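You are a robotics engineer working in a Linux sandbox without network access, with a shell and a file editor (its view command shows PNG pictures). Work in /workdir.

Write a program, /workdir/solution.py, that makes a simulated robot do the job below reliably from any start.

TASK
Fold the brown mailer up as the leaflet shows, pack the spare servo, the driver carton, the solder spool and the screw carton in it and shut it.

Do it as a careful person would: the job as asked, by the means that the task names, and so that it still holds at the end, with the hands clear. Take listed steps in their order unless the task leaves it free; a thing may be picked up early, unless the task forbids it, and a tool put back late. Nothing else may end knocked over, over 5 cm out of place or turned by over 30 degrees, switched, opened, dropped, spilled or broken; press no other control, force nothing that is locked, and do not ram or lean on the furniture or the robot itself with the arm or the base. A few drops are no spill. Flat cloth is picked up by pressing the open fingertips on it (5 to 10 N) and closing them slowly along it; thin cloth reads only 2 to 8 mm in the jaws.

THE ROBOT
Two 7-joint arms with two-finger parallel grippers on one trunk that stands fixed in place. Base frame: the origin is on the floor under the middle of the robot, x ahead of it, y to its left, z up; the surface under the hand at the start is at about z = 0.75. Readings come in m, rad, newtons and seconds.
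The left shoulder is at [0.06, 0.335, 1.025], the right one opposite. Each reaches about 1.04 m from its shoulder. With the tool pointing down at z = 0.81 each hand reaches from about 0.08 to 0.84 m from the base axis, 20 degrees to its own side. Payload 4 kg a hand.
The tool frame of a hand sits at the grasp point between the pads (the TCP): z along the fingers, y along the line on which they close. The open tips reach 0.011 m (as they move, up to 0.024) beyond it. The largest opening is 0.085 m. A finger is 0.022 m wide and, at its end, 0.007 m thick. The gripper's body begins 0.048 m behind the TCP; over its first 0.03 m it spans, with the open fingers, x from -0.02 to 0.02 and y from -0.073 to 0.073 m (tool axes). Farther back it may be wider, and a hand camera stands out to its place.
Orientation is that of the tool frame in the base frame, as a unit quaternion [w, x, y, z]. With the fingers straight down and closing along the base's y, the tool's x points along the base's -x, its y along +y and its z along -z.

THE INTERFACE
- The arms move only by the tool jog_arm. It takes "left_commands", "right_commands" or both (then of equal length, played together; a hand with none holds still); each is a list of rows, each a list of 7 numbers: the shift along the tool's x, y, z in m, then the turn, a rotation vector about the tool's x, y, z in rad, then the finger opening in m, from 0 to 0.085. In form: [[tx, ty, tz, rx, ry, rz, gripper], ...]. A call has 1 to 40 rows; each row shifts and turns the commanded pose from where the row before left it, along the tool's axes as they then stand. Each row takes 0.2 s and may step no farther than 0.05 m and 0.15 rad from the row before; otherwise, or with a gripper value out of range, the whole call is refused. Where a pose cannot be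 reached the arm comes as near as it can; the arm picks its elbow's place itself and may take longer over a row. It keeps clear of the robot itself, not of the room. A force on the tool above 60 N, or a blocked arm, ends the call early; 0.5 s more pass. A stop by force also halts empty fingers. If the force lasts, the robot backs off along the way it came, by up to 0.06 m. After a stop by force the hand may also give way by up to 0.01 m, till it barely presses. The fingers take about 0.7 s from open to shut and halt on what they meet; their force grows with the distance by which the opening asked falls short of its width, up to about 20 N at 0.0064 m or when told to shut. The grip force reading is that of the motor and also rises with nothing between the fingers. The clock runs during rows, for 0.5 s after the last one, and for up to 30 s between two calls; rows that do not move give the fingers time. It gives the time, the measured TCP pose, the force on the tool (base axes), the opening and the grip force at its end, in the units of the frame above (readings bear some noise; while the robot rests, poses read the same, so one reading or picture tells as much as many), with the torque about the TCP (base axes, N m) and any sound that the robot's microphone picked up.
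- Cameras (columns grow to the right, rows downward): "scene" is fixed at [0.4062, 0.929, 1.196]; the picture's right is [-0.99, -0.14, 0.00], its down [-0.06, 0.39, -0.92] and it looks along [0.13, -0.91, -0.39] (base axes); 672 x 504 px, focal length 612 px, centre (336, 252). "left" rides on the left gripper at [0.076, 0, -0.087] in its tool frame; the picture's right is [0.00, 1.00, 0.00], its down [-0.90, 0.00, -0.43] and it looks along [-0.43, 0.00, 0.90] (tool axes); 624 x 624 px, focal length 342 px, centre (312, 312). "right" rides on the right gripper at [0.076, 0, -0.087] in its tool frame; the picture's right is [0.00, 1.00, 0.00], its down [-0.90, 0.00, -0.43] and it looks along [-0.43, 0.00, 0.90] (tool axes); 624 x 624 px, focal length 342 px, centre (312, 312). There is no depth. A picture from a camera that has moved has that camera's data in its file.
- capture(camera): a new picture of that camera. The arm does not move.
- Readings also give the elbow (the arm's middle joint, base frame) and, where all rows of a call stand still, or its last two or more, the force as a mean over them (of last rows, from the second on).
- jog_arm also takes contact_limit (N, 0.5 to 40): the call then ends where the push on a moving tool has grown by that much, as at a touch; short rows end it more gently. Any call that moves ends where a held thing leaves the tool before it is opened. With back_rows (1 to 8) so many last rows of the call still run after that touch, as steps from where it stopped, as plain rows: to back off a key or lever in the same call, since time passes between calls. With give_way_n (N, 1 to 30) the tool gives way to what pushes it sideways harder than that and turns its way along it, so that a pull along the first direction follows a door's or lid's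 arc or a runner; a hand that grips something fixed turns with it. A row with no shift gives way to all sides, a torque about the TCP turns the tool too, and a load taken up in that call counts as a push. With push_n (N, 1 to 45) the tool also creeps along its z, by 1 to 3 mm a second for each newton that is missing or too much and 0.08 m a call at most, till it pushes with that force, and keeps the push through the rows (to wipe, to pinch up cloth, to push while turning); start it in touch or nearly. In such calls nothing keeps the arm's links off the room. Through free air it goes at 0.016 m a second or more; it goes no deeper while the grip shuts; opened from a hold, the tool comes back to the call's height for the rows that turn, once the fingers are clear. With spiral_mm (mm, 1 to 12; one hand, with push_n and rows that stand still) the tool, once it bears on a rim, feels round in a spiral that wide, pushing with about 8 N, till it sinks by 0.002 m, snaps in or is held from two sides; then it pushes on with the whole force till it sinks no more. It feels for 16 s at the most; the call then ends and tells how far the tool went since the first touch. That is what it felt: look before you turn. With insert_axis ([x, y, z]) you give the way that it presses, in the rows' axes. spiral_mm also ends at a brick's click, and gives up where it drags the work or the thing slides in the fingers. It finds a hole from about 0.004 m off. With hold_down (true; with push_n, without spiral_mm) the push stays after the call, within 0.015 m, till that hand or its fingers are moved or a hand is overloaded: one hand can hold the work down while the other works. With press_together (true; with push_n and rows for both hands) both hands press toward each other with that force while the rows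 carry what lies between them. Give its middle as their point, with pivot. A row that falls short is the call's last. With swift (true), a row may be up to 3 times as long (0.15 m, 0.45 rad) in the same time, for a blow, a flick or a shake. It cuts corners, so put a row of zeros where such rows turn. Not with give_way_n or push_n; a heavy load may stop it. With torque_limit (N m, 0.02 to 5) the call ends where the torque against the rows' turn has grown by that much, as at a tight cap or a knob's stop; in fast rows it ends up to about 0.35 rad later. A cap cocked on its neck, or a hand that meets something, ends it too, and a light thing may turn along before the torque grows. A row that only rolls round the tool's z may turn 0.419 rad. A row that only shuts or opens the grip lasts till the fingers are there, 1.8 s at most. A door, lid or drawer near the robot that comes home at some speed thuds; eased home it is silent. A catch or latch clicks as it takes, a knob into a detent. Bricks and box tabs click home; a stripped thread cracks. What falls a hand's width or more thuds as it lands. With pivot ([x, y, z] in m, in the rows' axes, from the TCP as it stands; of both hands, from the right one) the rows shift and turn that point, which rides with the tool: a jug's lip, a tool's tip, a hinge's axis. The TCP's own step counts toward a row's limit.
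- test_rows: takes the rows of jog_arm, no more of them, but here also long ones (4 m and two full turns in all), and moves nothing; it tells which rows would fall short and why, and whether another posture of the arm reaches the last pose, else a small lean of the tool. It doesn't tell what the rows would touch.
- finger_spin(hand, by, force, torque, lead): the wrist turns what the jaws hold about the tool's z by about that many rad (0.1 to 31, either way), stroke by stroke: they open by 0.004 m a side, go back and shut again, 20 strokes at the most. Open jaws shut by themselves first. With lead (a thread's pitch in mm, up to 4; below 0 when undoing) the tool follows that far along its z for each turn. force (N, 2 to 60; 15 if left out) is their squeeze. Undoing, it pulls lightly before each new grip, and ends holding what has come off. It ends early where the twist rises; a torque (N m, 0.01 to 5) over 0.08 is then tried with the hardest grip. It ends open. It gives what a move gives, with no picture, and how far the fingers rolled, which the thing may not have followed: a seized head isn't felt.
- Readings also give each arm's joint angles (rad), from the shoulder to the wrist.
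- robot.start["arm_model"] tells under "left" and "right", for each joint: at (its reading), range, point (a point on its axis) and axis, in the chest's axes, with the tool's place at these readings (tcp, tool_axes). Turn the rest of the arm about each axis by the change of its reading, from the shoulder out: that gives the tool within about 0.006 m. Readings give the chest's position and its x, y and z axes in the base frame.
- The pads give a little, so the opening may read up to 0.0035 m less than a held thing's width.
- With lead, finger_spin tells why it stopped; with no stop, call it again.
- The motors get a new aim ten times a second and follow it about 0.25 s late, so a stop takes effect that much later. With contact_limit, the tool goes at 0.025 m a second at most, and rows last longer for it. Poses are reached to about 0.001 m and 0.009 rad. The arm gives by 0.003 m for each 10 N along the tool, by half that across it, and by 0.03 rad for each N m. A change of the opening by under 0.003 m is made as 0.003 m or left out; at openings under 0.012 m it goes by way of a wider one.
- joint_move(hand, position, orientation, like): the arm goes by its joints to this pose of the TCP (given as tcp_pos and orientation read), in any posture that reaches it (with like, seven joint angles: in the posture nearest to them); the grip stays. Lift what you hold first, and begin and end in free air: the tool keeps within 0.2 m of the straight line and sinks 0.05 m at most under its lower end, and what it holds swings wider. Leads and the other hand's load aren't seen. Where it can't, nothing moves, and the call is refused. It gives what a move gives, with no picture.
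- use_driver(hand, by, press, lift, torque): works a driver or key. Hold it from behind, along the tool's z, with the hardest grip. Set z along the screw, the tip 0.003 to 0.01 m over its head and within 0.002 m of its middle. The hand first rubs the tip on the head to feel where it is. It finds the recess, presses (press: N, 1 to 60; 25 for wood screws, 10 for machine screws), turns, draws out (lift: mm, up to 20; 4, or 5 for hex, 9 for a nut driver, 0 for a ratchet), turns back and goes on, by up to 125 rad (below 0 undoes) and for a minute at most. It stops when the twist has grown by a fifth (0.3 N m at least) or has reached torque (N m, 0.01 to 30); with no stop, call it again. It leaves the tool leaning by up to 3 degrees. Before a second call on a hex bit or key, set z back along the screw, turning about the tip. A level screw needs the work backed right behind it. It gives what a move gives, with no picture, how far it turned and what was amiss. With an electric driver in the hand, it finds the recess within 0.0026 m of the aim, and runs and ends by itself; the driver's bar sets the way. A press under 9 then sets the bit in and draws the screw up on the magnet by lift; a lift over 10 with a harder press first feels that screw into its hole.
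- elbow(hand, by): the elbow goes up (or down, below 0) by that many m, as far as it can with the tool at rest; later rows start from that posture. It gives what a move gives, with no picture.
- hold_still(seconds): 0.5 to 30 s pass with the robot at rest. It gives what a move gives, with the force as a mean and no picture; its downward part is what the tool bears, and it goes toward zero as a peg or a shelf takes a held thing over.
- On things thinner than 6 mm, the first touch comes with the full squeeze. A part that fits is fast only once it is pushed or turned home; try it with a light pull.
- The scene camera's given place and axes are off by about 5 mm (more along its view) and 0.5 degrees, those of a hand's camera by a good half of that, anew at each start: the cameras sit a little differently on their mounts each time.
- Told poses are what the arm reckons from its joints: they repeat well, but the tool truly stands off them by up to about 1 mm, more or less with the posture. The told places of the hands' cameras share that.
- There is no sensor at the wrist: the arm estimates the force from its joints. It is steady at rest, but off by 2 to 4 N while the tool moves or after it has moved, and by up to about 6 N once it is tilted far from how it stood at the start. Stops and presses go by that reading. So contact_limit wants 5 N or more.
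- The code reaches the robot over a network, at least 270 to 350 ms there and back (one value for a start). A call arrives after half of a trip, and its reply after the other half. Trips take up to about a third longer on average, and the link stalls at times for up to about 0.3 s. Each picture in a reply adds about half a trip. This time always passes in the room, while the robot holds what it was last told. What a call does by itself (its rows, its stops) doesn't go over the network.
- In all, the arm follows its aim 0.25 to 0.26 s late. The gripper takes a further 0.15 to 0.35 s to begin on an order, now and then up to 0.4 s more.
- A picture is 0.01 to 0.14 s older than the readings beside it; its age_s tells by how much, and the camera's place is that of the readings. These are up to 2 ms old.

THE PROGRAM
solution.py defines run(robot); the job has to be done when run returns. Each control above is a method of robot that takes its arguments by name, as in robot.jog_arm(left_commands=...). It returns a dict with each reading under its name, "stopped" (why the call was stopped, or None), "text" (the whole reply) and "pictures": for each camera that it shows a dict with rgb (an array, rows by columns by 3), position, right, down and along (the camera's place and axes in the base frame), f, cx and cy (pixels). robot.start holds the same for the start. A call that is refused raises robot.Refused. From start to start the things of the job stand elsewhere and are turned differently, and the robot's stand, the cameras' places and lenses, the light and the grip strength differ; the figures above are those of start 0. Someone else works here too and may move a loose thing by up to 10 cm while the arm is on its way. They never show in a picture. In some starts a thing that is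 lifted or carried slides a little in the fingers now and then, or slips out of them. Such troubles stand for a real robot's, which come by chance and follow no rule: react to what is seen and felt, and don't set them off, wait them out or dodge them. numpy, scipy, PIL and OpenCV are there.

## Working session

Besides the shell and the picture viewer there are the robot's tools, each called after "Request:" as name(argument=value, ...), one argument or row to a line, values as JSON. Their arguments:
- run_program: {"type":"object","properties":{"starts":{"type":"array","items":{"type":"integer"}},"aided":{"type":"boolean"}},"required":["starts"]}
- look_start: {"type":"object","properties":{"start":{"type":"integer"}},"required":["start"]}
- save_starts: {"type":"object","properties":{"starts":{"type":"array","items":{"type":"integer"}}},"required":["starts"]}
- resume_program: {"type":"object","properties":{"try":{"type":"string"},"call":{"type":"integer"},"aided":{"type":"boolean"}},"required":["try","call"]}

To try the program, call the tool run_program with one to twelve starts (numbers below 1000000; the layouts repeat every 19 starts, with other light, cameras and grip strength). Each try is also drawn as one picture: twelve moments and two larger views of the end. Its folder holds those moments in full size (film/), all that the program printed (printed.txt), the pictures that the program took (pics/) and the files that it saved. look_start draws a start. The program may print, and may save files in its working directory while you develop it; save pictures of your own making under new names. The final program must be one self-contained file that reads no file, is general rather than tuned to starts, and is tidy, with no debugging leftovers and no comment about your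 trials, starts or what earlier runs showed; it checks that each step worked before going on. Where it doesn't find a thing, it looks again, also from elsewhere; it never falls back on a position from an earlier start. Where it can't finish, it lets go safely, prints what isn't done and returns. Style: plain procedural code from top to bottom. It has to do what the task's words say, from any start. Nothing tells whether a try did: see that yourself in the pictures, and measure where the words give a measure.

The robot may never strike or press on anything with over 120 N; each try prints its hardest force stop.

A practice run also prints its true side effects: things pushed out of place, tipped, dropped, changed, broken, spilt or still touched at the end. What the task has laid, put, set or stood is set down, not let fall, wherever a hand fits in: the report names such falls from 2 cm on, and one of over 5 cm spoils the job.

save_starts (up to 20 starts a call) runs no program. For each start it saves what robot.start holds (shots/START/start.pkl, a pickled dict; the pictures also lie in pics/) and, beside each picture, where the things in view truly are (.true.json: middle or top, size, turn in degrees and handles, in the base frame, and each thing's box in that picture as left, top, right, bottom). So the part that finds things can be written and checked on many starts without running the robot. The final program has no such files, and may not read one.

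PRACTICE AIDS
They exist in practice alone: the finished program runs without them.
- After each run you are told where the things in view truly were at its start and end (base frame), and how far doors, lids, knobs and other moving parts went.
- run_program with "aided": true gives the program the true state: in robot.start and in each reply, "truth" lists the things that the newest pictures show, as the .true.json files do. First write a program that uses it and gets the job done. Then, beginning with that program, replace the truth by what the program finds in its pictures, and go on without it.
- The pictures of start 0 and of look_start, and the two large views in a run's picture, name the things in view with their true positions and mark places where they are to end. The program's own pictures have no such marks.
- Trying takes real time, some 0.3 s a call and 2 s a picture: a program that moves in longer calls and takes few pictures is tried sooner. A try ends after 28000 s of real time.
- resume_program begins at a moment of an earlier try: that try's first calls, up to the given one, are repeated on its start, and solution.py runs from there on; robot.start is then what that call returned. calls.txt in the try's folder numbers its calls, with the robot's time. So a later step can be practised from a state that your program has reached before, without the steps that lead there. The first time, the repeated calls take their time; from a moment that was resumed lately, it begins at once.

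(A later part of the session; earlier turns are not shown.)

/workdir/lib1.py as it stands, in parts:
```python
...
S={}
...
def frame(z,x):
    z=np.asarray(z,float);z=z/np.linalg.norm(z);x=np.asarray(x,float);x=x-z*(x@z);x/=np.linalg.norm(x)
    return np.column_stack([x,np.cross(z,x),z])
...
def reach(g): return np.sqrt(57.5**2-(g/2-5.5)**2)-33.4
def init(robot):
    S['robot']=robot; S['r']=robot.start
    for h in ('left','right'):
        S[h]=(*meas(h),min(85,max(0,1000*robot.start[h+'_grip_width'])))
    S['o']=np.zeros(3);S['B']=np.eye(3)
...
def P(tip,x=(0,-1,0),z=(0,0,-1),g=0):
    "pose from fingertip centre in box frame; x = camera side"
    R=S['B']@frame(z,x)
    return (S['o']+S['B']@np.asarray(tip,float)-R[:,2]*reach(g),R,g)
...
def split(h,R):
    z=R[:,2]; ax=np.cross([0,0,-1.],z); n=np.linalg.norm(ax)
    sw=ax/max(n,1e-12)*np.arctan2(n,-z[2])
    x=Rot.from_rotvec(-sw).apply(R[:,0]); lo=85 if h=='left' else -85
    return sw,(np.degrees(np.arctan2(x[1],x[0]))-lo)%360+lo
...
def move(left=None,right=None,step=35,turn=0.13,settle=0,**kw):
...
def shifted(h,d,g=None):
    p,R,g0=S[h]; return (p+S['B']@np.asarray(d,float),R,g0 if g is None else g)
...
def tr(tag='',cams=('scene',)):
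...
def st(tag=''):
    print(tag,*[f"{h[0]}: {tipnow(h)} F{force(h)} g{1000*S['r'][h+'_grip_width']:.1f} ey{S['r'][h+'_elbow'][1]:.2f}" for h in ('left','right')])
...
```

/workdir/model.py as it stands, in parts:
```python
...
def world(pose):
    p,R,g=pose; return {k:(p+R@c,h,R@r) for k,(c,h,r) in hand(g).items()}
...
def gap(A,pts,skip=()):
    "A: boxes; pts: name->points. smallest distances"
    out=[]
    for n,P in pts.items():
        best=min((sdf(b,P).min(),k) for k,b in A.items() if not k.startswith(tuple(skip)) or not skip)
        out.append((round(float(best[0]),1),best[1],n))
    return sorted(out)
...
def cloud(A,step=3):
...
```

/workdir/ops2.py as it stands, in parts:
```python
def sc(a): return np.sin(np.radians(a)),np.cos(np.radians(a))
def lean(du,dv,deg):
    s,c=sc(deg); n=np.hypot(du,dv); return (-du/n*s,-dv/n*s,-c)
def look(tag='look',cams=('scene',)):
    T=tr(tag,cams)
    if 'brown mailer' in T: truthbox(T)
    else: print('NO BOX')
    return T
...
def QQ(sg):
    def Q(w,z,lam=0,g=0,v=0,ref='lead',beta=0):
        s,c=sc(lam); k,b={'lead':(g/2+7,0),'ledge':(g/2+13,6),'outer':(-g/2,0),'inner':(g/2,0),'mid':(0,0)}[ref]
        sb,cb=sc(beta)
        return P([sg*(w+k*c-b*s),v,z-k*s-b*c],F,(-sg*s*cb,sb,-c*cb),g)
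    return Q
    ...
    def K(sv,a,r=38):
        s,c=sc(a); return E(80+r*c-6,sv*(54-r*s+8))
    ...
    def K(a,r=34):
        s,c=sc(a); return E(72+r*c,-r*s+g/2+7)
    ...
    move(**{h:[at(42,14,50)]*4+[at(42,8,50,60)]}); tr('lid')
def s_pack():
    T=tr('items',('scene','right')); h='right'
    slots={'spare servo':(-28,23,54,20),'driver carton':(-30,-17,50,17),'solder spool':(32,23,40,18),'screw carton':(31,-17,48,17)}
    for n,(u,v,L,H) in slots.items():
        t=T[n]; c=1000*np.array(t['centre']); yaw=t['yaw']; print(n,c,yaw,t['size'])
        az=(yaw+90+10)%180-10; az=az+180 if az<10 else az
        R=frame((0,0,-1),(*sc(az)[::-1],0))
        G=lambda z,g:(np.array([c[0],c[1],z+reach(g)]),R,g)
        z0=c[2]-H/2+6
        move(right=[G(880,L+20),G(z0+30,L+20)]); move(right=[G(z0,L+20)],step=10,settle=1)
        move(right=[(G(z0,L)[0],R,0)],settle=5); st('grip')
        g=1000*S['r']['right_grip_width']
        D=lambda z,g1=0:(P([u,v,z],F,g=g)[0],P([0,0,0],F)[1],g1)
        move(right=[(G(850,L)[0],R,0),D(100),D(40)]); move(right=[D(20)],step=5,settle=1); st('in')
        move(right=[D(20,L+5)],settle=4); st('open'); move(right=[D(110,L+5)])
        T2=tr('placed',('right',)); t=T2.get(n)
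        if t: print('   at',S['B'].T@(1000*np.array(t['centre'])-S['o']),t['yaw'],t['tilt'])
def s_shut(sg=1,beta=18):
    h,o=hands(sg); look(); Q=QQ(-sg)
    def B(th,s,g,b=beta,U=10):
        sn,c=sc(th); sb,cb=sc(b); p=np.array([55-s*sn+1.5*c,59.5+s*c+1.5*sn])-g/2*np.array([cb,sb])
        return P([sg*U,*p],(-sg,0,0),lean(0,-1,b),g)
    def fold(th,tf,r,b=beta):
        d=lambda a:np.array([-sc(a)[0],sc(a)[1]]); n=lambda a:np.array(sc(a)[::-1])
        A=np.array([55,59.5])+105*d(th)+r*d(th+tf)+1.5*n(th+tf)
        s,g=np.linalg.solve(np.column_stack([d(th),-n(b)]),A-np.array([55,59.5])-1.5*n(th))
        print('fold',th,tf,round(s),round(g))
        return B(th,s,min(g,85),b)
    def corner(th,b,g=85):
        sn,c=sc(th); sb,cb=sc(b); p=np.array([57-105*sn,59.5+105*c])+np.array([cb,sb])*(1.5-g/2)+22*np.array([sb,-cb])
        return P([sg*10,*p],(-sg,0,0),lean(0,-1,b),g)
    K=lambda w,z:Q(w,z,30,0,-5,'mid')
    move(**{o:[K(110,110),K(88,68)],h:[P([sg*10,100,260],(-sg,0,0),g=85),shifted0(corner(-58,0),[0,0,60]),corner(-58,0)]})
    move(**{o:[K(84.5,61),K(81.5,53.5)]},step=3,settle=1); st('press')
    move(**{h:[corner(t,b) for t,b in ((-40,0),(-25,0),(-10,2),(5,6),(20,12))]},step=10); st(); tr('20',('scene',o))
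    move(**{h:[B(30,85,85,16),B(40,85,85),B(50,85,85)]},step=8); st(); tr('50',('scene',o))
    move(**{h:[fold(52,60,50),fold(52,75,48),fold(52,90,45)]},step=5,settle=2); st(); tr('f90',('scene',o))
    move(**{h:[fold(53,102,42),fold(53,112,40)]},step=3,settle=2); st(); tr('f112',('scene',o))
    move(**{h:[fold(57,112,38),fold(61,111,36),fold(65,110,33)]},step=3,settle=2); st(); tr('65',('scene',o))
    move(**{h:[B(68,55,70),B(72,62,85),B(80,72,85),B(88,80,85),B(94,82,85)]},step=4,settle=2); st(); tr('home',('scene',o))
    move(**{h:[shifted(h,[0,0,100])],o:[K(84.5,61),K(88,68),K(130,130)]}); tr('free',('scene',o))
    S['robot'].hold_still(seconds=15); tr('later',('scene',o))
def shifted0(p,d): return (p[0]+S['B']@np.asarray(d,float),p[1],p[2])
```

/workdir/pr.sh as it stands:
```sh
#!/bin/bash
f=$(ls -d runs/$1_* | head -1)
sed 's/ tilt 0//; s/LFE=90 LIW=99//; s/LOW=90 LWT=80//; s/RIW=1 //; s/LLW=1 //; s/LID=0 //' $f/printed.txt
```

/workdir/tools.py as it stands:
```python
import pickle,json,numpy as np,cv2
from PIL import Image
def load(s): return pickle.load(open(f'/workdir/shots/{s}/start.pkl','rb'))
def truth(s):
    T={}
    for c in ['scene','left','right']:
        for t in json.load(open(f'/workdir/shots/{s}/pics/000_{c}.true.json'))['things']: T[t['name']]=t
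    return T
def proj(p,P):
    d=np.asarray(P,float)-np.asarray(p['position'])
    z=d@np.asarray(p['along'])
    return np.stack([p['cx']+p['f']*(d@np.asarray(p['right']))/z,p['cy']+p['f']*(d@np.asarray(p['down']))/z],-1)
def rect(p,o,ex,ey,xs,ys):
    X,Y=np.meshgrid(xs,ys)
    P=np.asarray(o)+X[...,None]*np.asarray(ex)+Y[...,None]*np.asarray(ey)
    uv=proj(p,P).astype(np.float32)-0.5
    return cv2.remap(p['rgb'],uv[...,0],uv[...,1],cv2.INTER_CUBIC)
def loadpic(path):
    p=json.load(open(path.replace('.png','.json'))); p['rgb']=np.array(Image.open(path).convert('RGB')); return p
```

View /workdir/v/a.png

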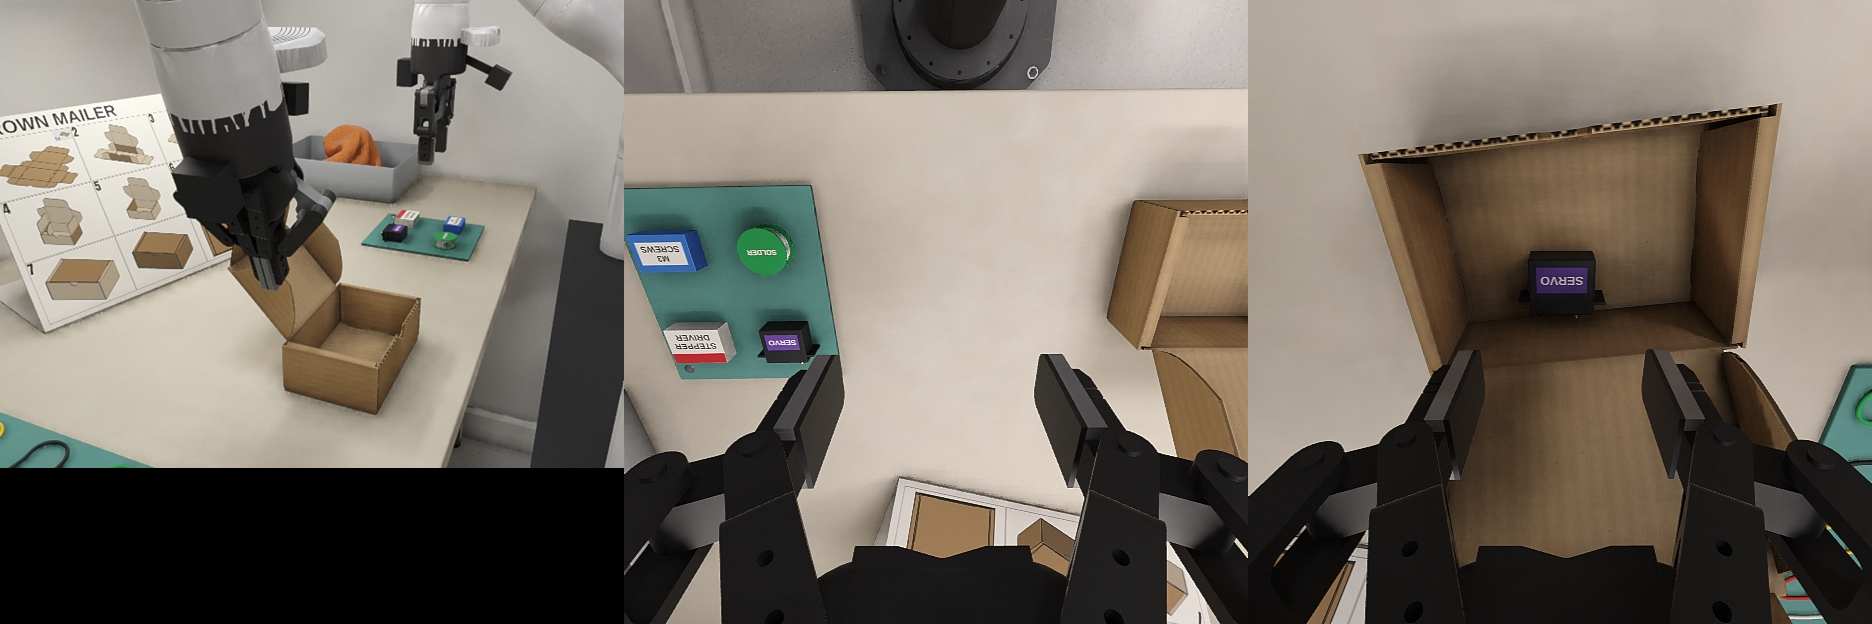

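```bash
cd /workdir; cat > v/t.py <<'EOF'
import sys; sys.path.insert(0,'/workdir')
exec(open('lib1.py').read()); exec(open('ops2.py').read())
import model as M
S['o']=np.zeros(3); S['B']=np.eye(3)
base=dict(FW=90,BW=89,LFE=90,LBE=90,RFE=90,RBE=90,LOW=90,ROW=90,LWT=80,RWT=80,LIW=99,RIW=99,LLW=94,RLW=95)
C=M.cloud({**base,'LID':-42,'TF':56})
# old carry path
for t in np.linspace(.5,1,11):
    p=np.array([393,70,94])*(1-t)+np.array([-28,23,100])*t
    print(p,M.gap(M.world(P(p,F,g=54)),C)[:1])
print('slots')
for u,v,L in ((-28,23,54),(-30,-17,50),(32,23,40),(31,-17,48)):
    for z in (20,16,13,10): print(u,v,z,M.gap(M.world(P([u,v,z],F,g=L+5)),C)[:2])
print('press')
Q=QQ(1)
for lam in (30,40,50):
  for lid,tf in ((-42,56),(0,56),(20,56),(40,56),(52,90),(65,110)):
    C2=M.cloud({**base,'LID':lid,'TF':tf}); C2={k:C2[k] for k in ('LID','RLW','TF')}
    print(lam,lid,M.gap(M.world(Q(84,60,lam,0,-5,'mid')),C2)[:1])
EOF
python3 v/t.py
```

```text
[182.5  46.5  97. ] [(53.8, 'coupler1', 'RLW')]
[161.4  44.1  97.3] [(34.0, 'coupler1', 'RLW')]
[140.4  41.8  97.6] [(14.7, 'coupler1', 'RLW')]
[119.3  39.5  97.9] [(7.1, 'foll1', 'RLW')]
[98.3 37.1 98.2] [(-0.2, 'pad1', 'RLW')]
[77.2 34.8 98.5] [(17.4, 'pad1', 'RLW')]
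[56.2 32.4 98.8] [(13.3, 'pad-1', 'RLW')]
[35.1 30.  99.1] [(7.0, 'pad-1', 'RLW')]
[14.1 27.7 99.4] [(16.6, 'spring-1', 'RLW')]
[-6.9 25.4 99.7] [(20.6, 'coupler1', 'LLW')]
[-28.  23. 100.] [(15.4, 'pad1', 'LLW')]
slots
-28 23 20 [(-0.9, 'foll1', 'LWT'), (-0.1, 'foll1', 'LIW')]
-28 23 16 [(-4.7, 'foll1', 'LWT'), (-3.9, 'foll1', 'LIW')]
-28 23 13 [(-6.3, 'foll1', 'LIW'), (-6.0, 'foll1', 'LWT')]
-28 23 10 [(-6.2, 'foll1', 'LWT'), (-5.9, 'foll1', 'LOW')]
-30 -17 20 [(-0.9, 'foll1', 'LWT'), (-0.1, 'foll1', 'LIW')]
-30 -17 16 [(-4.7, 'foll1', 'LWT'), (-3.9, 'foll1', 'LIW')]
-30 -17 13 [(-6.3, 'foll1', 'LIW'), (-6.0, 'foll1', 'LWT')]
-30 -17 10 [(-6.2, 'foll1', 'LWT'), (-5.9, 'foll1', 'LOW')]
32 23 20 [(0.1, 'foll-1', 'RWT'), (0.9, 'foll-1', 'RIW')]
32 23 16 [(-3.7, 'foll-1', 'RWT'), (-2.9, 'foll-1', 'RIW')]
32 23 13 [(-6.5, 'foll-1', 'RWT'), (-5.7, 'foll-1', 'RIW')]
32 23 10 [(-6.3, 'foll-1', 'RWT'), (-5.7, 'foll-1', 'RIW')]
31 -17 20 [(-0.9, 'foll-1', 'RWT'), (-0.1, 'foll-1', 'RIW')]
31 -17 16 [(-4.7, 'foll-1', 'RWT'), (-3.9, 'foll-1', 'RIW')]
31 -17 13 [(-6.3, 'foll-1', 'RIW'), (-6.0, 'foll-1', 'RWT')]
31 -17 10 [(-6.3, 'foll-1', 'RIW'), (-5.9, 'foll-1', 'ROW')]
press
30 -42 [(40.3, 'spring1', 'RLW')]
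30 0 [(6.8, 'coupler1', 'RLW')]
30 20 [(4.2, 'coupler1', 'RLW')]
30 40 [(3.0, 'coupler1', 'LID')]
30 52 [(4.1, 'back1', 'RLW')]
30 65 [(3.1, 'back1', 'RLW')]
40 -42 [(44.5, 'spring1', 'RLW')]
40 0 [(19.9, 'foll1', 'RLW')]
40 20 [(9.8, 'back1', 'RLW')]
40 40 [(6.9, 'back1', 'RLW')]
40 52 [(6.1, 'back1', 'RLW')]
40 65 [(5.1, 'back1', 'RLW')]
50 -42 [(45.9, 'back1', 'RLW')]
50 0 [(22.9, 'back1', 'RLW')]
50 20 [(11.3, 'back1', 'RLW')]
50 40 [(8.8, 'pad1', 'RLW')]
50 52 [(8.1, 'pad1', 'RLW')]
50 65 [(7.2, 'pad1', 'RLW')]
```

```bash
cd /workdir; cat > v/t.py <<'EOF'
import sys; sys.path.insert(0,'/workdir')
exec(open('lib1.py').read()); exec(open('ops2.py').read())
import model as M
S['o']=np.zeros(3); S['B']=np.eye(3)
base=dict(FW=90,BW=89,LFE=90,LBE=90,RFE=90,RBE=90,LOW=90,ROW=90,LWT=80,RWT=80,LIW=99,RIW=99,LLW=94,RLW=95)
C=M.cloud({**base,'LID':-42,'TF':56})
for u,v,L in ((-28,23,54),(-30,-17,50),(30,23,40),(30,-17,48)):
  for lam in (5,8,11):
    z=3+8+L/2*sc(lam)[0]
    print(u,v,lam,round(z,1),M.gap(M.world(P([u,v,z],F,lean(-u,0,lam),g=L+5)),C)[:2])
EOF
python3 v/t.py; python3 -c "
import sys; sys.path.insert(0,'.')
from tools import *
s=load(16); print(s['arm_model']['right']); print(s.keys())"
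```

```text
-28 23 5 13.4 [(-1.6, 'foll1', 'LWT'), (-1.1, 'foll1', 'LIW')]
-28 23 8 14.8 [(3.0, 'foll1', 'LWT'), (3.5, 'foll1', 'LIW')]
-28 23 11 16.2 [(5.4, 'back1', 'LIW'), (5.9, 'pad-1', 'base')]
-30 -17 5 13.2 [(-2.0, 'foll1', 'LWT'), (-1.4, 'foll1', 'LIW')]
-30 -17 8 14.5 [(2.5, 'foll1', 'LWT'), (3.0, 'foll1', 'LIW')]
-30 -17 11 15.8 [(5.4, 'back1', 'LIW'), (5.8, 'pad-1', 'base')]
30 23 5 12.7 [(-0.7, 'foll-1', 'RWT'), (-0.1, 'foll-1', 'RIW')]
30 23 8 13.8 [(3.6, 'foll-1', 'RWT'), (4.0, 'foll-1', 'RIW')]
30 23 11 14.8 [(5.8, 'pad1', 'base'), (7.5, 'coupler-1', 'RWT')]
30 -17 5 13.1 [(-1.7, 'foll-1', 'RWT'), (-1.1, 'foll-1', 'RIW')]
30 -17 8 14.3 [(2.7, 'foll-1', 'RWT'), (3.2, 'foll-1', 'RIW')]
30 -17 11 15.6 [(5.9, 'pad1', 'base'), (6.4, 'back-1', 'RIW')]
{'at': [-0.70633, 0.6271, -1.43641, 1.53938, 0.62221, 1.51721, 2.40454], 'range': [[-3.05433, 3.05433], [-2.19911, 2.19911], [-3.05433, 3.05433], [0.03491, 2.53073], [-3.05433, 3.05433], [-2.04204, 2.04204], [-3.05433, 3.05433]], 'point': [[0.06, -0.33, -0.1284], [0.0565, -0.3341, 0.0], [0.1463, -0.4191, 0.1704], [0.2369, -0.4952, 0.3444], [0.3876, -0.3513, 0.337], [0.4658, -0.2801, 0.3314], [0.4658, -0.28, 0.164]], 'axis': [[0.0, 0.0, 1.0], [0.649, 0.7608, 0.0], [-0.4464, 0.3808, -0.8097], [-0.5235, 0.6227, 0.5815], [-0.7393, -0.6712, 0.0532], [-0.6722, 0.7404, -0.0007], [-0.0008, 0.0003, 1.0]], 'slides': [False, False, False, False, False, False, False], 'tcp': [0.4659, -0.2801, 0.0219], 'tool_axes': [[-1.0, -0.0001, -0.0008], [-0.0001, 1.0, -0.0003], [0.0008, -0.0003, -1.0]]}
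dict_keys(['stopped', 'text', 'time', 'left_tcp_pos', 'left_orientation', 'left_ft_force', 'left_wrist_torque', 'left_grip_width', 'left_finger_force', 'left_joint angles', 'left_elbow', 'right_tcp_pos', 'right_orientation', 'right_ft_force', 'right_wrist_torque', 'right_grip_width', 'right_finger_force', 'right_joint angles', 'right_elbow', 'chest position', 'chest axes', 'pictures', 'arm_model'])
```

```bash
cd /workdir; python3 - <<'EOF'
s=open('ops2.py').read()
i=s.index('def s_pack():'); j=s.index('def s_shut(')
new='''def jt(tag=''):
    r=S['r']; print(tag,'R elbow',r['right_elbow'],np.round(np.degrees(r['right_joint angles'])))
def tuck(h='right'):
    r=S['r']=S['robot'].elbow(hand=h,by=0.2); jt('elbow up'); print([l for l in r['text'].split('\\n') if not l.startswith(('left_','right_','chest','time'))])
def s_pack():
    T=tr('items',('scene','right')); h='right'
    slots={'spare servo':(-28,23,54,20),'driver carton':(-30,-17,50,17),'solder spool':(30,23,40,18),'screw carton':(30,-17,48,17)}
    for n,(u,v,L,H) in slots.items():
        t=T[n]; c=1000*np.array(t['centre']); yaw=t['yaw']; print(n,c,yaw,t['size'])
        az=(yaw+90+10)%180-10; az=az+180 if az<10 else az
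        R=frame((0,0,-1),(*sc(az)[::-1],0))
        G=lambda z,g:(np.array([c[0],c[1],z+reach(g)]),R,g)
        z0=c[2]-H/2+8
        move(right=[(np.array([380,-120,880.]),R,L+20)]); jt('mid'); tuck()
        move(right=[G(880,L+20),G(z0+30,L+20)]); jt('above'); move(right=[G(z0,L+20)],step=10,settle=1)
        move(right=[(G(z0,L)[0],R,0)],settle=5); st('grip')
        g=1000*S['r']['right_grip_width']
        def D(u,v,z,lam=0,g1=0):
            p,R1,_=P([u,v,z],F,lean(-u,0,lam),g=g); return (p,R1,g1)
        z=3+8+L/2*sc(8)[0]+1
        move(right=[(G(850,L)[0],R,0),D(170,-20,95),D(u,-15,95),D(u,v,85,8),D(u,v,35,8)]); move(right=[D(u,v,z,8)],step=5,settle=1); st('in')
        move(right=[D(u,v,z,8,L+5)],settle=4); st('open'); move(right=[D(u*.7,v,70,8,L+5),D(u*.7,-15,110,0,L+5)])
        T2=look('placed',('right',)); t=T2.get(n)
        if t: print('   at',S['B'].T@(1000*np.array(t['centre'])-S['o']),t['yaw'],t['tilt'])
        move(right=[P([170,-30,120],F,g=L+5)])
'''
s=s[:i]+new+s[j:]
s=s.replace("K=lambda w,z:Q(w,z,30,0,-5,'mid')","K=lambda w,z:Q(w,z,40,0,-5,'mid')").replace("K(110,110),K(88,68)","K(125,110),K(90,69)").replace("K(84.5,61),K(81.5,53.5)","K(84.5,62),K(81,54)").replace("K(84.5,61),K(88,68),K(130,130)","K(84.5,62),K(90,69),K(140,130)")
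open('ops2.py','w').write(s)
EOF
cat > e.py <<'EOF'
def run(robot):
    init(robot); look(); S['left']=(*S['left'][:2],0)
    s_pack(); move(right=[P([200,-20,150],F,lean(1,0,30))]); s_shut(-1)
EOF
cat lib1.py ops2.py e.py > solution.py
```

```text
(no output)
```

Request:
resume_program(
  try="037_start16",
  call=213,
  aided=true,
)

```text
start 16: the program ran to its end; ended at 556 s after 76 calls; force stops 0; side effects: none; picture: runs/038_start16/film.png
truly, at the start (base frame, m): brown mailer middle [0.416, 0.099, 0.751], turned -96.0 degrees; spare servo middle [0.446, -0.197, 0.766], turned -89.0 degrees; brown mailer inside top [0.42, 0.099, 0.753], turned -96.0 degrees; driver carton middle [0.447, -0.281, 0.764], turned -89.0 degrees; solder spool middle [0.356, -0.198, 0.765], turned -89.0 degrees; screw carton middle [0.357, -0.282, 0.764], turned -89.0 degrees; brown mailer back wall middle [0.499, 0.091, 0.751], turned to -0.0 degrees (shut 90.0, open 0.0); picking board middle [0.401, -0.24, 0.753], turned -89.0 degrees; brown mailer left outer wall middle [0.427, 0.211, 0.751], turned to -0.0 degrees (shut 90.0, open 0.0); brown mailer left back ear middle [0.508, 0.194, 0.751], turned to 0.0 degrees (shut 90.0, open 0.0); brown mailer front wall middle [0.334, 0.108, 0.751], turned to 0.0 degrees (shut 90.0, open 0.0); brown mailer right back ear middle [0.487, -0.012, 0.751], turned to 0.0 degrees (shut 90.0, open 0.0); brown mailer right outer wall middle [0.405, -0.013, 0.751], turned to -0.0 degrees (shut 90.0, open 0.0); brown mailer left wall top middle [0.431, 0.243, 0.751], turned to 0.0 degrees (shut 90.0, open 0.0); brown mailer lid middle [0.58, 0.083, 0.751], turned to -0.0 degrees (shut 90.0, open 0.0); brown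 mailer left front ear middle [0.345, 0.21, 0.751], turned to -0.0 degrees (shut 90.0, open 0.0)
truly, at the end (base frame, m): brown mailer middle [0.386, 0.205, 0.751], turned -90.0 degrees; spare servo middle [0.412, 0.237, 0.763], turned -91.0 degrees; brown mailer inside top [0.39, 0.205, 0.753], turned -90.0 degrees; driver carton middle [0.372, 0.243, 0.761], turned -91.0 degrees; solder spool middle [0.413, 0.171, 0.762], turned -89.0 degrees; screw carton middle [0.372, 0.17, 0.761], turned -88.0 degrees; brown mailer tuck flap middle [0.355, 0.205, 0.909], turned to -2.0 degrees (shut 90.0, open 0.0); brown mailer lid middle [0.405, 0.205, 0.849], turned to 39.3 degrees (shut 90.0, open 0.0); brown mailer right lid wing middle [0.388, 0.134, 0.836], turned to 94.5 degrees (shut 90.0, open 0.0); brown mailer right wall top middle [0.386, 0.125, 0.81], turned to 82.0 degrees (shut 90.0, open 0.0); brown mailer left lid wing middle [0.388, 0.275, 0.836], turned to 94.3 degrees (shut 90.0, open 0.0); brown mailer right outer wall middle [0.386, 0.121, 0.781], turned to 89.6 degrees (shut 90.0, open 0.0); brown mailer front wall middle [0.332, 0.205, 0.78], turned to 89.8 degrees (shut 90.0, open 0.0); brown mailer right front ear middle [0.356, 0.125, 0.779], turned to 89.5 degrees (shut 90.0, open 0.0); brown mailer right inner wall middle [0.386, 0.128, 0.782], turned to 97.2 degrees (shut 90.0, open 0.0); brown mailer left wall top middle [0.386, 0.285, 0.81], turned to 80.7 degrees (shut 90.0, open 0.0)
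truly, parts that move: brown mailer back wall turns from 90 (shut) to 0 (open) degrees: -0 at the start, -0 to 91.3 on the way, 89.4 at the end; brown mailer left outer wall turns from 90 (shut) to 0 (open) degrees: -0 at the start, -0 to 89.6 on the way, 89.6 at the end; brown mailer left back ear turns from 90 (shut) to 0 (open) degrees: 0 at the start, 0 to 0 on the way, 0 at the end; brown mailer front wall turns from 90 (shut) to 0 (open) degrees: 0 at the start, 0 to 91.3 on the way, 89.8 at the end; brown mailer right back ear turns from 90 (shut) to 0 (open) degrees: 0 at the start, 0 to 90 on the way, 90 at the end; brown mailer right outer wall turns from 90 (shut) to 0 (open) degrees: -0 at the start, -0 to 90.4 on the way, 89.6 at the end; brown mailer left wall top turns from 90 (shut) to 0 (open) degrees: 0 at the start, 0 to 80.7 on the way, 80.7 at the end; brown mailer lid turns from 90 (shut) to 0 (open) degrees: -0 at the start, -83 to 73.8 on the way, 39.3 at the end
in l: [-200.5   -1.4  201.1] F[ 1.  -0.3  0.1] g0.0 ey0.56 r: [ 29.8 -17.7  14.8] F[ 2.2  0.3 -0.6] g48.0 ey-0.05
open l: [-200.5   -1.4  201.1] F[ 1.  -0.3  0.1] g0.0 ey0.56 r: [ 29.5 -17.6  15.8] F[2.1 0.2 0.1] g52.8 ey-0.05
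placed box [0. 0. 1.] yaw -90.0 tilt 0 BW=89 FW=90 LWT=80 LID=-43 RBE=90 RFE=90 RIW=99 RLW=95 ROW=90 RWT=80
   at [ 30. -17.  11.] -90.0 0
look box [0. 0. 1.] yaw -90.0 tilt 0 LIW=99 LLW=94 LOW=90 LWT=80 RBE=90 RFE=90 RIW=99 RLW=95 ROW=90 RWT=80
press l: [-11.2 105.2  94.1] F[-1.7  0.6  3.5] g85.2 ey0.41 r: [82.1 -5.4 59. ] F[ 9.5 -3.9  9.5] g0.0 ey-0.30
 l: [-11.2 -12.3 132.5] F[-6.1  1.1 10.2] g85.5 ey0.37 r: [84.2 -5.5 54.6] F[11.1 -1.3  2. ] g0.0 ey-0.30
20 box [-3.  1.  1.] yaw -91.0 tilt 0 FW=90 LLW=94 LWT=80 LID=16 RFE=90 RIW=99 RLW=95 ROW=90 RWT=80 TF=34
 l: [-12.3 -50.6 105.5] F[-4.2 -3.6  7.8] g85.2 ey0.34 r: [83.2 -5.2 54.2] F[ 8.7 -0.9  0.4] g0.0 ey-0.30
50 box [-4.  1.  1.] yaw -91.0 tilt 0 FW=90 LLW=94 LWT=80 LID=48 RFE=90 RIW=99 RLW=95 ROW=90 RWT=80 TF=1
fold 52 60 102 53
fold 52 75 87 57
fold 52 90 75 56
 l: [-10.2 -29.9 100.8] F[-0.2 -3.4  4.9] g58.8 ey0.34 r: [80.6 -6.3 53.8] F[ 2.7 -1.1 -1.8] g0.0 ey-0.30
f90 box [-9.  3.  1.] yaw -89.0 tilt 0 FW=90 LLW=94 LWT=81 LID=50 RFE=90 RIW=98 RLW=94 ROW=90 RWT=81 TF=16
fold 53 102 68 52
fold 53 112 64 48
   !! stopped in row 7 (left hand): the held thing left the tool; the commanded pose is now the measured one
 l: [-10.4 -18.   93.1] F[-1.5 -0.2  2.1] g48.0 ey0.34 r: [80.9 -5.1 53.5] F[ 2.1 -0.7 -0.9] g0.0 ey-0.30
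f112 box [-9. 24.  1.] yaw -90.0 tilt 0 FW=90 LFE=90 LLW=94 LWT=81 LID=60 RFE=90 RIW=97 RLW=94 ROW=90 RWT=82 TF=-9
fold 57 112 62 48
fold 61 111 60 49
fold 65 110 60 48
 l: [ -9.9 -21.5  79.8] F[0.3 1.1 2.4] g48.3 ey0.33 r: [80.9 -5.  53.6] F[ 2.2 -0.7 -0.8] g0.0 ey-0.30
65 box [-8. 27.  1.] yaw -90.0 tilt 0 FW=90 LFE=90 LLW=94 LWT=81 LID=70 RFE=90 RIW=97 RLW=94 ROW=90 RWT=82 TF=-22
   !! left hand out of reach, approached as far as the arm can: row 11 (row 11: joint 4 at its end (1 is at the shoulder); short by 0.006 m and 0.0 rad)
 l: [ -9.2 -44.8  67.1] F[-2.2 -1.   0.4] g85.2 ey0.43 r: [80.8 -5.  53.6] F[ 1.9 -1.4 -2.8] g0.0 ey-0.30
home box [-9. 18.  1.] yaw -90.0 tilt 0 FW=90 LFE=90 LLW=94 LWT=81 LID=74 RFE=90 RIW=97 RLW=94 ROW=90 RWT=82 TF=-2
free box [-9. 11.  1.] yaw -90.0 tilt 0 FW=90 LLW=94 LWT=81 LID=39 RFE=90 RIW=97 RLW=94 ROW=90 RWT=82 TF=-2
later box [-9. 11.  1.] yaw -90.0 tilt 0 FW=90 LLW=94 LWT=81 LID=39 RFE=90 RIW=97 RLW=94 ROW=90 RWT=82 TF=-2
```

```bash
cd /workdir; ./pr.sh 038 | head -40 | cut -c1-260; grep -n "" runs/038_start16/calls.txt | sed -n 250,275p; python3 -c "
from PIL import Image
import glob
fs=sorted(glob.glob('runs/038_start16/pics/*_scene.png'))[-8:]
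print(fs)
W=Image.new('RGB',(400*4,400*2))
for i,f in enumerate(fs): W.paste(Image.open(f).convert('RGB').crop((170,80,570,480)),(400*(i%4),400*(i//4)))
W.save('v/a.png')
"
```

```text
look box [375. 196. 751.] yaw -90.0  LLW=94  RFE=90 RLW=95 ROW=90 RWT=80 TF=56
items box [0. 0. 1.] yaw -90.0  LLW=94  RFE=90 RLW=95 ROW=90 RWT=80 TF=56
spare servo [ 446. -197.  766.] -89.0 [0.054, 0.036, 0.02]
mid R elbow [0.4051, -0.4281, 1.245] [-14.  59. -89. 111.  61.  79.  87.]
elbow up R elbow [0.226, -0.2841, 1.4089] [ 17.  24. -21. 112.  12.  46. 136.]
['right hand out of reach, approached as far as the arm can: row 1']
above R elbow [0.2961, -0.3038, 1.372] [  8.  35. -16. 112.  16.  36. 147.]
grip l: [-200.4   -1.5  201.2] F[ 1.  -0.5 -1.7] g0.0 ey0.56 r: [392.8  70.9  14.5] F[4.2 0.7 1.4] g54.0 ey-0.30
in l: [-200.4   -1.5  201.2] F[ 1.3 -0.7 -1.5] g0.0 ey0.56 r: [-28.1  22.4  15.5] F[ 1.6  0.8 -2. ] g54.0 ey-0.07
open l: [-200.4   -1.5  201.2] F[ 1.4 -0.6 -1.5] g0.0 ey0.56 r: [-28.1  22.8  16.7] F[ 2.5  0.3 -0.9] g59.1 ey-0.07
placed box [0. 0. 1.] yaw -90.0 BW=89 FW=90  LLW=94  LID=-43 RLW=95 RWT=80
   at [-29.  23.  13.] -91.0 0
driver carton [ 447. -281.  764.] -89.0 [0.05, 0.036, 0.017]
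mid R elbow [0.2242, -0.2822, 1.4099] [ 18.  24. -20. 112.  12.  45. 136.]
elbow up R elbow [0.223, -0.2821, 1.4098] [ 18.  24. -20. 112.  12.  45. 136.]
['right hand out of reach, approached as far as the arm can: row 1']
above R elbow [0.2861, -0.356, 1.3792] [ -5.  33. -17. 115.  17.  34. 158.]
grip l: [-200.4   -1.5  201.2] F[ 1.9 -1.  -1. ] g0.0 ey0.56 r: [476.7  71.8  13.5] F[ 1.2  0.2 -0.2] g49.2 ey-0.35
in l: [-200.4   -1.5  201.2] F[ 0.6 -1.1  0.5] g0.0 ey0.56 r: [-30.3 -16.9  15.2] F[0.8 2.  0.1] g49.2 ey-0.07
open l: [-200.4   -1.5  201.2] F[ 0.5 -1.   0.4] g0.0 ey0.56 r: [-30.2 -16.9  16.4] F[1.  1.9 0.2] g55.2 ey-0.07
placed box [0. 0. 1.] yaw -90.0 BW=89 FW=90  LLW=94  LID=-43 RLW=95 RWT=80
   at [-31. -17.  11.] -90.0 0
solder spool [ 356. -198.  765.] -89.0 [0.04, 0.04, 0.018]
mid R elbow [0.2261, -0.286, 1.4088] [ 17.  24. -22. 112.  13.  45. 135.]
elbow up R elbow [0.2261, -0.286, 1.4088] [ 17.  24. -22. 112.  13.  45. 135.]
['right hand out of reach, approached as far as the arm can: row 1']
above R elbow [0.248, -0.298, 1.3999] [ 11.  27. -17. 127.  17.  27. 140.]
grip l: [-200.4   -1.5  201.2] F[ 0.3 -0.9 -0.7] g0.0 ey0.56 r: [393.9 -19.7  14.2] F[ 1.9  1.3 -1.7] g39.9 ey-0.29
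in l: [-200.5   -1.4  201.1] F[ 1.9 -1.6  0.1] g0.0 ey0.56 r: [29.5 22.7 14.9] F[ 0.5  0.3 -2.4] g39.9 ey-0.05
open l: [-200.5   -1.4  201.1] F[ 1.9 -1.6  0. ] g0.0 ey0.56 r: [29.6 22.7 15.7] F[ 0.   2.1 -1. ] g44.7 ey-0.05
placed box [0. 0. 1.] yaw -90.0 BW=89 FW=90 LWT=80 LID=-43 RBE=90 RFE=90 RIW=99 RLW=95 ROW=90 RWT=80
   at [31. 23. 12.] -91.0 0
screw carton [ 357. -282.  764.] -89.0 [0.048, 0.032, 0.017]
mid R elbow [0.226, -0.2869, 1.4092] [ 17.  24. -22. 112.  12.  45. 135.]
elbow up R elbow [0.2259, -0.2861, 1.4092] [ 17.  24. -22. 112.  12.  45. 135.]
['right hand out of reach, approached as far as the arm can: row 1']
above R elbow [0.2388, -0.3439, 1.405] [ -3.  25. -15. 132.  15.  25. 156.]
grip l: [-200.5   -1.4  201.1] F[ 1.2 -0.8 -0.7] g0.0 ey0.56 r: [477.2 -19.1  14.1] F[ 1.8  0.8 -1.7] g48.0 ey-0.33
in l: [-200.5   -1.4  201.1] F[ 1.  -0.3  0.1] g0.0 ey0.56 r: [ 29.8 -17.7  14.8] F[ 2.2  0.3 -0.6] g48.0 ey-0.05
open l: [-200.5   -1.4  201.1] F[ 1.  -0.3  0.1] g0.0 ey0.56 r: [ 29.5 -17.6  15.8] F[2.1 0.2 0.1] g52.8 ey-0.05
250:250 481.9 s jog_arm
251:251 483.0 s elbow
252:252 485.4 s jog_arm
253:253 487.1 s jog_arm
254:254 489.1 s jog_arm
255:255 494.1 s jog_arm
256:256 496.0 s jog_arm
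257:257 498.2 s jog_arm
258:258 499.8 s jog_arm
259:259 500.2 s capture
260:260 502.2 s jog_arm
261:261 504.0 s jog_arm
262:262 504.3 s capture
263:263 507.9 s jog_arm
264:264 510.2 s jog_arm
265:265 514.2 s jog_arm
266:266 514.6 s capture
267:267 515.1 s capture
268:268 517.3 s jog_arm
269:269 517.6 s capture
270:270 518.1 s capture
271:271 521.7 s jog_arm
272:272 522.0 s capture
273:273 522.5 s capture
274:274 525.5 s jog_arm
275:275 526.7 s jog_arm
['runs/038_start16/pics/316_scene.png', 'runs/038_start16/pics/319_scene.png', 'runs/038_start16/pics/322_scene.png', 'runs/038_start16/pics/326_scene.png', 'runs/038_start16/pics/329_scene.png', 'runs/038_start16/pics/332_scene.png', 'runs/038_start16/pics/335_scene.png', 'runs/038_start16/pics/338_scene.png']
```

View /workdir/v/a.png

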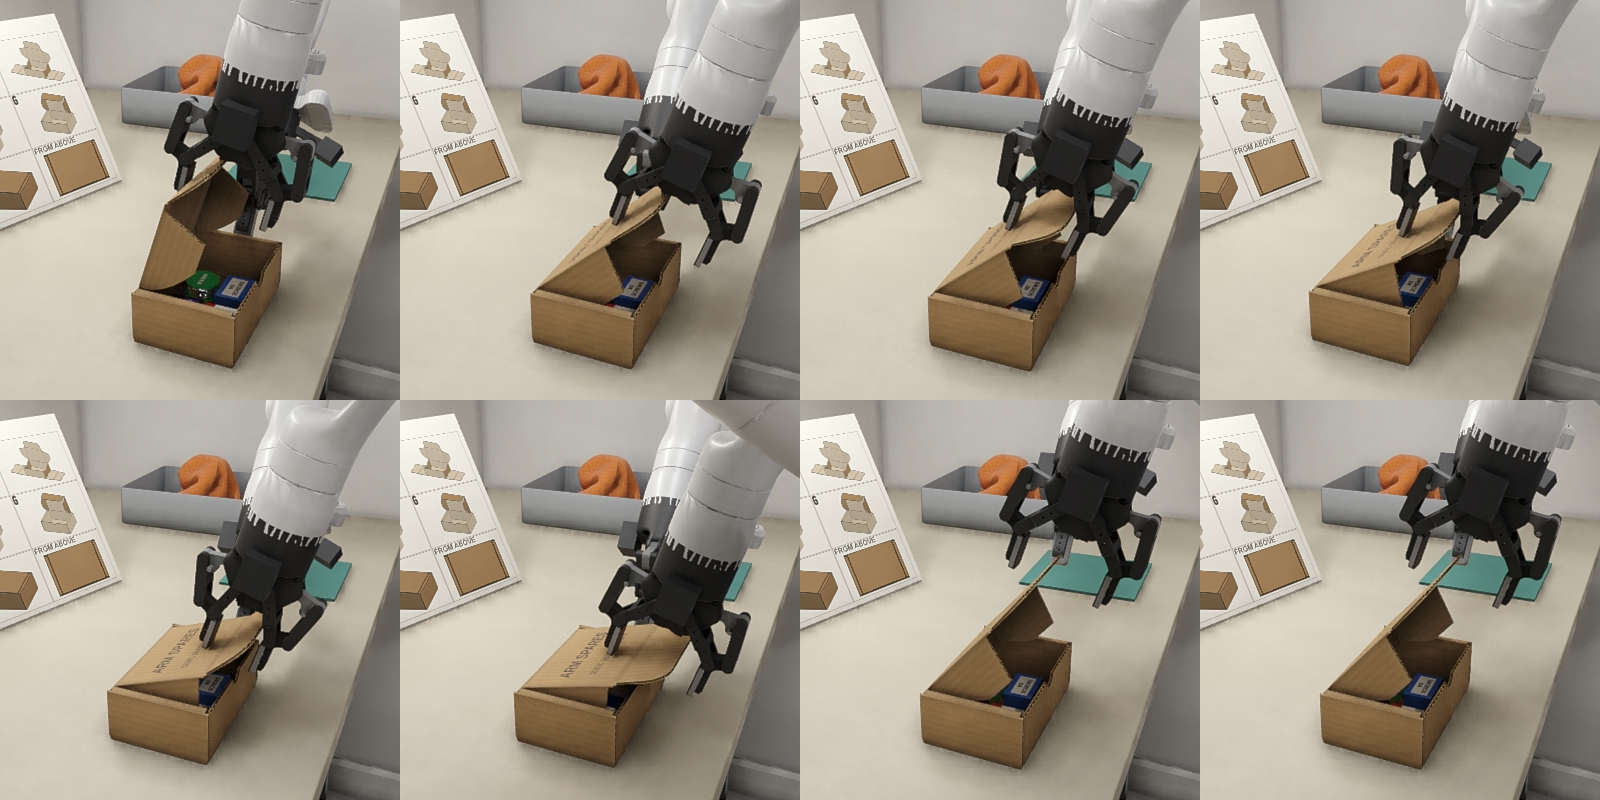

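```bash
cd /workdir
python3 - <<'EOF'
s=open('ops2.py').read()
i=s.index('    def corner(th,b,g=85):'); j=s.index('def shifted0')
new='''    def corner(th,b,ov,g=85):
        sn,c=sc(th); sb,cb=sc(b); p=np.array([57-105*sn,59.5+105*c])+np.array([cb,sb])*(1.5-g/2)+ov*np.array([sb,-cb])
        return P([sg*10,*p],(-sg,0,0),lean(0,-1,b),g)
    K=lambda w,z:Q(w,z,30,0,-12,'mid')
    move(**{o:[K(115,110),K(89,68)],h:[P([sg*10,60,250],(-sg,0,0),g=85),shifted0(corner(-42,-8,10),[0,25,70]),shifted0(corner(-42,-8,10),[0,25,0])]})
    move(**{o:[K(85.5,61),K(83,53)]},step=3,settle=1); st('press')
    move(**{h:[corner(t,b,ov) for t,b,ov in ((-42,-8,10),(-25,-6,13),(-10,-2,15),(5,4,18),(20,10,20))]},step=10); st(); tr('20',('scene',o))
    move(**{h:[B(30,85,85,14),B(40,85,85),B(50,85,85)]},step=8); st(); tr('50',('scene',o))
    move(**{h:[fold(52,60,50),fold(52,75,48),fold(52,90,45)]},step=5,settle=2); st(); tr('f90',('scene',o))
    move(**{h:[fold(53,102,42),fold(53,112,40)]},step=3,settle=2); st(); tr('f112',('scene',o))
    move(**{h:[fold(57,112,38),fold(61,111,36),fold(65,110,33)]},step=3,settle=2); st(); tr('65',('scene',o))
    move(**{h:[B(68,55,70,15),B(72,62,85,10),B(80,72,85,4),B(88,80,85,0),B(94,82,85,0)]},step=4,settle=2); st(); tr('home',('scene',o))
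    move(**{h:[shifted(h,[0,0,100])],o:[K(85.5,61),K(89,68),K(130,130)]}); tr('free',('scene',o))
    S['robot'].hold_still(seconds=15); tr('later',('scene',o))
'''
open('ops2.py','w').write(s[:i]+new+s[j:])
EOF
cat > e.py <<'EOF'
def run(robot):
    init(robot); look(); S['left']=(*S['left'][:2],0); S['right']=(*S['right'][:2],0)
    s_shut(-1)
EOF
cat lib1.py ops2.py e.py > solution.py
cat > sheet.py <<'EOF'
import sys,glob
from PIL import Image
run,cam,n=sys.argv[1],sys.argv[2],int(sys.argv[3]); box=tuple(map(int,sys.argv[4].split(','))) if len(sys.argv)>4 else None
fs=sorted(glob.glob(f'runs/{run}_*/pics/*_{cam}.png'))[-n:]
ims=[Image.open(f).convert('RGB') for f in fs]; ims=[m.crop(box) if box else m for m in ims]
w,h=ims[0].size; c=min(4,len(ims)); W=Image.new('RGB',(w*c,h*((len(ims)+c-1)//c)))
for i,m in enumerate(ims): W.paste(m,(w*(i%c),h*(i//c)))
W.save('v/a.png')
EOF
```

```text
(no output)
```

Request:
resume_program(
  try="038_start16",
  call=261,
  aided=true,
)

```text
start 16: the program ran to its end; ended at 555 s after 28 calls; force stops 0; side effects: none; picture: runs/039_start16/film.png
truly, at the start (base frame, m): brown mailer middle [0.416, 0.099, 0.751], turned -96.0 degrees; spare servo middle [0.446, -0.197, 0.766], turned -89.0 degrees; brown mailer inside top [0.42, 0.099, 0.753], turned -96.0 degrees; driver carton middle [0.447, -0.281, 0.764], turned -89.0 degrees; solder spool middle [0.356, -0.198, 0.765], turned -89.0 degrees; screw carton middle [0.357, -0.282, 0.764], turned -89.0 degrees; brown mailer back wall middle [0.499, 0.091, 0.751], turned to -0.0 degrees (shut 90.0, open 0.0); picking board middle [0.401, -0.24, 0.753], turned -89.0 degrees; brown mailer left outer wall middle [0.427, 0.211, 0.751],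 turned to -0.0 degrees (shut 90.0, open 0.0); brown mailer left back ear middle [0.508, 0.194, 0.751], turned to 0.0 degrees (shut 90.0, open 0.0); brown mailer front wall middle [0.334, 0.108, 0.751], turned to 0.0 degrees (shut 90.0, open 0.0); brown mailer right back ear middle [0.487, -0.012, 0.751], turned to 0.0 degrees (shut 90.0, open 0.0); brown mailer right outer wall middle [0.405, -0.013, 0.751], turned to -0.0 degrees (shut 90.0, open 0.0); brown mailer left wall top middle [0.431, 0.243, 0.751], turned to 0.0 degrees (shut 90.0, open 0.0); brown mailer lid middle [0.58, 0.083, 0.751], turned to -0.0 degrees (shut 90.0, open 0.0); brown mailer left front ear middle [0.345, 0.21, 0.751], turned to -0.0 degrees (shut 90.0, open 0.0)
truly, at the end (base frame, m): brown mailer middle [0.421, 0.202, 0.751], turned -91.0 degrees; spare servo middle [0.446, 0.233, 0.763], turned -92.0 degrees; brown mailer inside top [0.425, 0.202, 0.753], turned -91.0 degrees; driver carton middle [0.406, 0.24, 0.761], turned -91.0 degrees; solder spool middle [0.445, 0.17, 0.762], turned -92.0 degrees; screw carton middle [0.403, 0.172, 0.761], turned -92.0 degrees; brown mailer tuck flap middle [0.369, 0.203, 0.874], turned to 48.8 degrees (shut 90.0, open 0.0); brown mailer right lid wing middle [0.418, 0.132, 0.828], turned to 94.5 degrees (shut 90.0, open 0.0); brown mailer right wall top middle [0.419, 0.122, 0.81], turned to 82.7 degrees (shut 90.0, open 0.0); brown mailer lid middle [0.434, 0.202, 0.844], turned to 48.2 degrees (shut 90.0, open 0.0); brown mailer right outer wall middle [0.419, 0.118, 0.781], turned to 89.6 degrees (shut 90.0, open 0.0); brown mailer front wall middle [0.367, 0.203, 0.78], turned to 89.8 degrees (shut 90.0, open 0.0); brown mailer right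 inner wall middle [0.42, 0.126, 0.782], turned to 96.5 degrees (shut 90.0, open 0.0); brown mailer left lid wing middle [0.421, 0.272, 0.828], turned to 94.3 degrees (shut 90.0, open 0.0); brown mailer left wall top middle [0.423, 0.282, 0.81], turned to 80.9 degrees (shut 90.0, open 0.0); brown mailer left inner wall middle [0.422, 0.278, 0.782], turned to 98.3 degrees (shut 90.0, open 0.0)
truly, parts that move: brown mailer back wall turns from 90 (shut) to 0 (open) degrees: -0 at the start, -0 to 91.3 on the way, 91.3 at the end; brown mailer left outer wall turns from 90 (shut) to 0 (open) degrees: -0 at the start, -0 to 89.6 on the way, 89.6 at the end; brown mailer left back ear turns from 90 (shut) to 0 (open) degrees: 0 at the start, 0 to 0 on the way, 0 at the end; brown mailer front wall turns from 90 (shut) to 0 (open) degrees: 0 at the start, 0 to 89.8 on the way, 89.8 at the end; brown mailer right back ear turns from 90 (shut) to 0 (open) degrees: 0 at the start, 0 to 90 on the way, 90 at the end; brown mailer right outer wall turns from 90 (shut) to 0 (open) degrees: -0 at the start, -0 to 90.4 on the way, 89.6 at the end; brown mailer left wall top turns from 90 (shut) to 0 (open) degrees: 0 at the start, 0 to 80.9 on the way, 80.9 at the end; brown mailer lid turns from 90 (shut) to 0 (open) degrees: -0 at the start, -42.9 to 84.3 on the way, 48.2 at the end
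look box [375. 196. 751.] yaw -90.0 tilt 0 LIW=99 LLW=94 LOW=90 LWT=80 LID=-43 RBE=90 RIW=99 RLW=95 ROW=90 RWT=80
look box [0. 0. 1.] yaw -90.0 tilt 0 LIW=99 LLW=94 LOW=90 LWT=80 LID=-43 RBE=90 RIW=99 RLW=95 ROW=90 RWT=80
press l: [-10.3 109.7 133.2] F[ 1.2 -1.3  0.1] g85.2 ey0.42 r: [ 83.6 -12.   58.8] F[ 8.1 -3.7 11.3] g0.0 ey-0.25
 l: [-10.3 -15.9 131.3] F[-0.1  1.   1.5] g85.2 ey0.38 r: [ 83.5 -11.7  58.6] F[ 7.6 -3.3 10.7] g0.0 ey-0.25
20 box [-1.  0.  1.] yaw -90.0 tilt 0 BW=90 FW=90 LLW=94 LWT=80 LID=19 RFE=90 RIW=99 RLW=95 ROW=90 RWT=80 TF=56
 l: [-10.5 -49.9 102.4] F[-0.3  0.1  1.6] g85.2 ey0.34 r: [ 83.6 -11.6  58.3] F[ 7.8 -3.1 10.3] g0.0 ey-0.25
50 box [-1.  0.  1.] yaw -90.0 tilt 0 FW=90 LLW=94 LWT=80 LID=47 RFE=90 RIW=99 RLW=95 ROW=90 RWT=80 TF=56
fold 52 60 102 53
fold 52 75 87 57
fold 52 90 75 56
 l: [-10.8 -30.5 100. ] F[-2.9 -3.2  5.2] g60.3 ey0.34 r: [ 83.5 -12.6  53.6] F[ 1.8  0.2 -1.4] g0.0 ey-0.24
f90 box [-5. 21.  1.] yaw -91.0 tilt 0 FW=90 LIW=98 LLW=94 LWT=81 LID=57 RFE=90 RIW=98 RLW=94 ROW=90 RWT=81 TF=48
fold 53 102 68 52
fold 53 112 64 48
 l: [-11.2 -18.7  96. ] F[-2.5 -3.2  5.4] g59.7 ey0.34 r: [ 83.6 -12.6  53.6] F[ 1.6  0.4 -1.9] g0.0 ey-0.24
f112 box [-5. 37.  1.] yaw -91.0 tilt 0 FW=90 LLW=94 LWT=81 LID=61 RFE=90 RIW=97 RLW=94 ROW=90 RWT=82 TF=42
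fold 57 112 62 48
fold 61 111 60 49
fold 65 110 60 48
 l: [-10.6 -21.7  79.1] F[-1.  -2.6  3.1] g51.6 ey0.33 r: [ 83.6 -12.6  53.6] F[ 1.5 -0.  -2.3] g0.0 ey-0.24
65 box [-5. 48.  1.] yaw -91.0 tilt 0 FW=90 LIW=98 LLW=94 LOW=90 LWT=81 LID=74 RFE=90 RIW=97 RLW=94 ROW=90 RWT=82 TF=17
 l: [-10.6 -69.4  55. ] F[-1.2 -1.6  2. ] g85.2 ey0.37 r: [ 83.2 -12.5  53.5] F[ 2.   0.2 -1.9] g0.0 ey-0.24
home box [-6. 46.  1.] yaw -91.0 tilt 0 BW=91 FW=90 LIW=98 LLW=94 LOW=90 LWT=81 LID=84 RFE=90 RLW=94 ROW=90 RWT=83 TF=48
free box [-6. 46.  1.] yaw -91.0 tilt 0 FW=90 LIW=98 LLW=94 LOW=90 LWT=81 LID=48 RFE=90 RIW=96 RLW=94 ROW=90 RWT=83 TF=49
later box [-6. 46.  1.] yaw -91.0 tilt 0 FW=90 LIW=98 LLW=94 LWT=81 LID=48 RIW=96 RLW=94 ROW=90 RWT=83 TF=49
```

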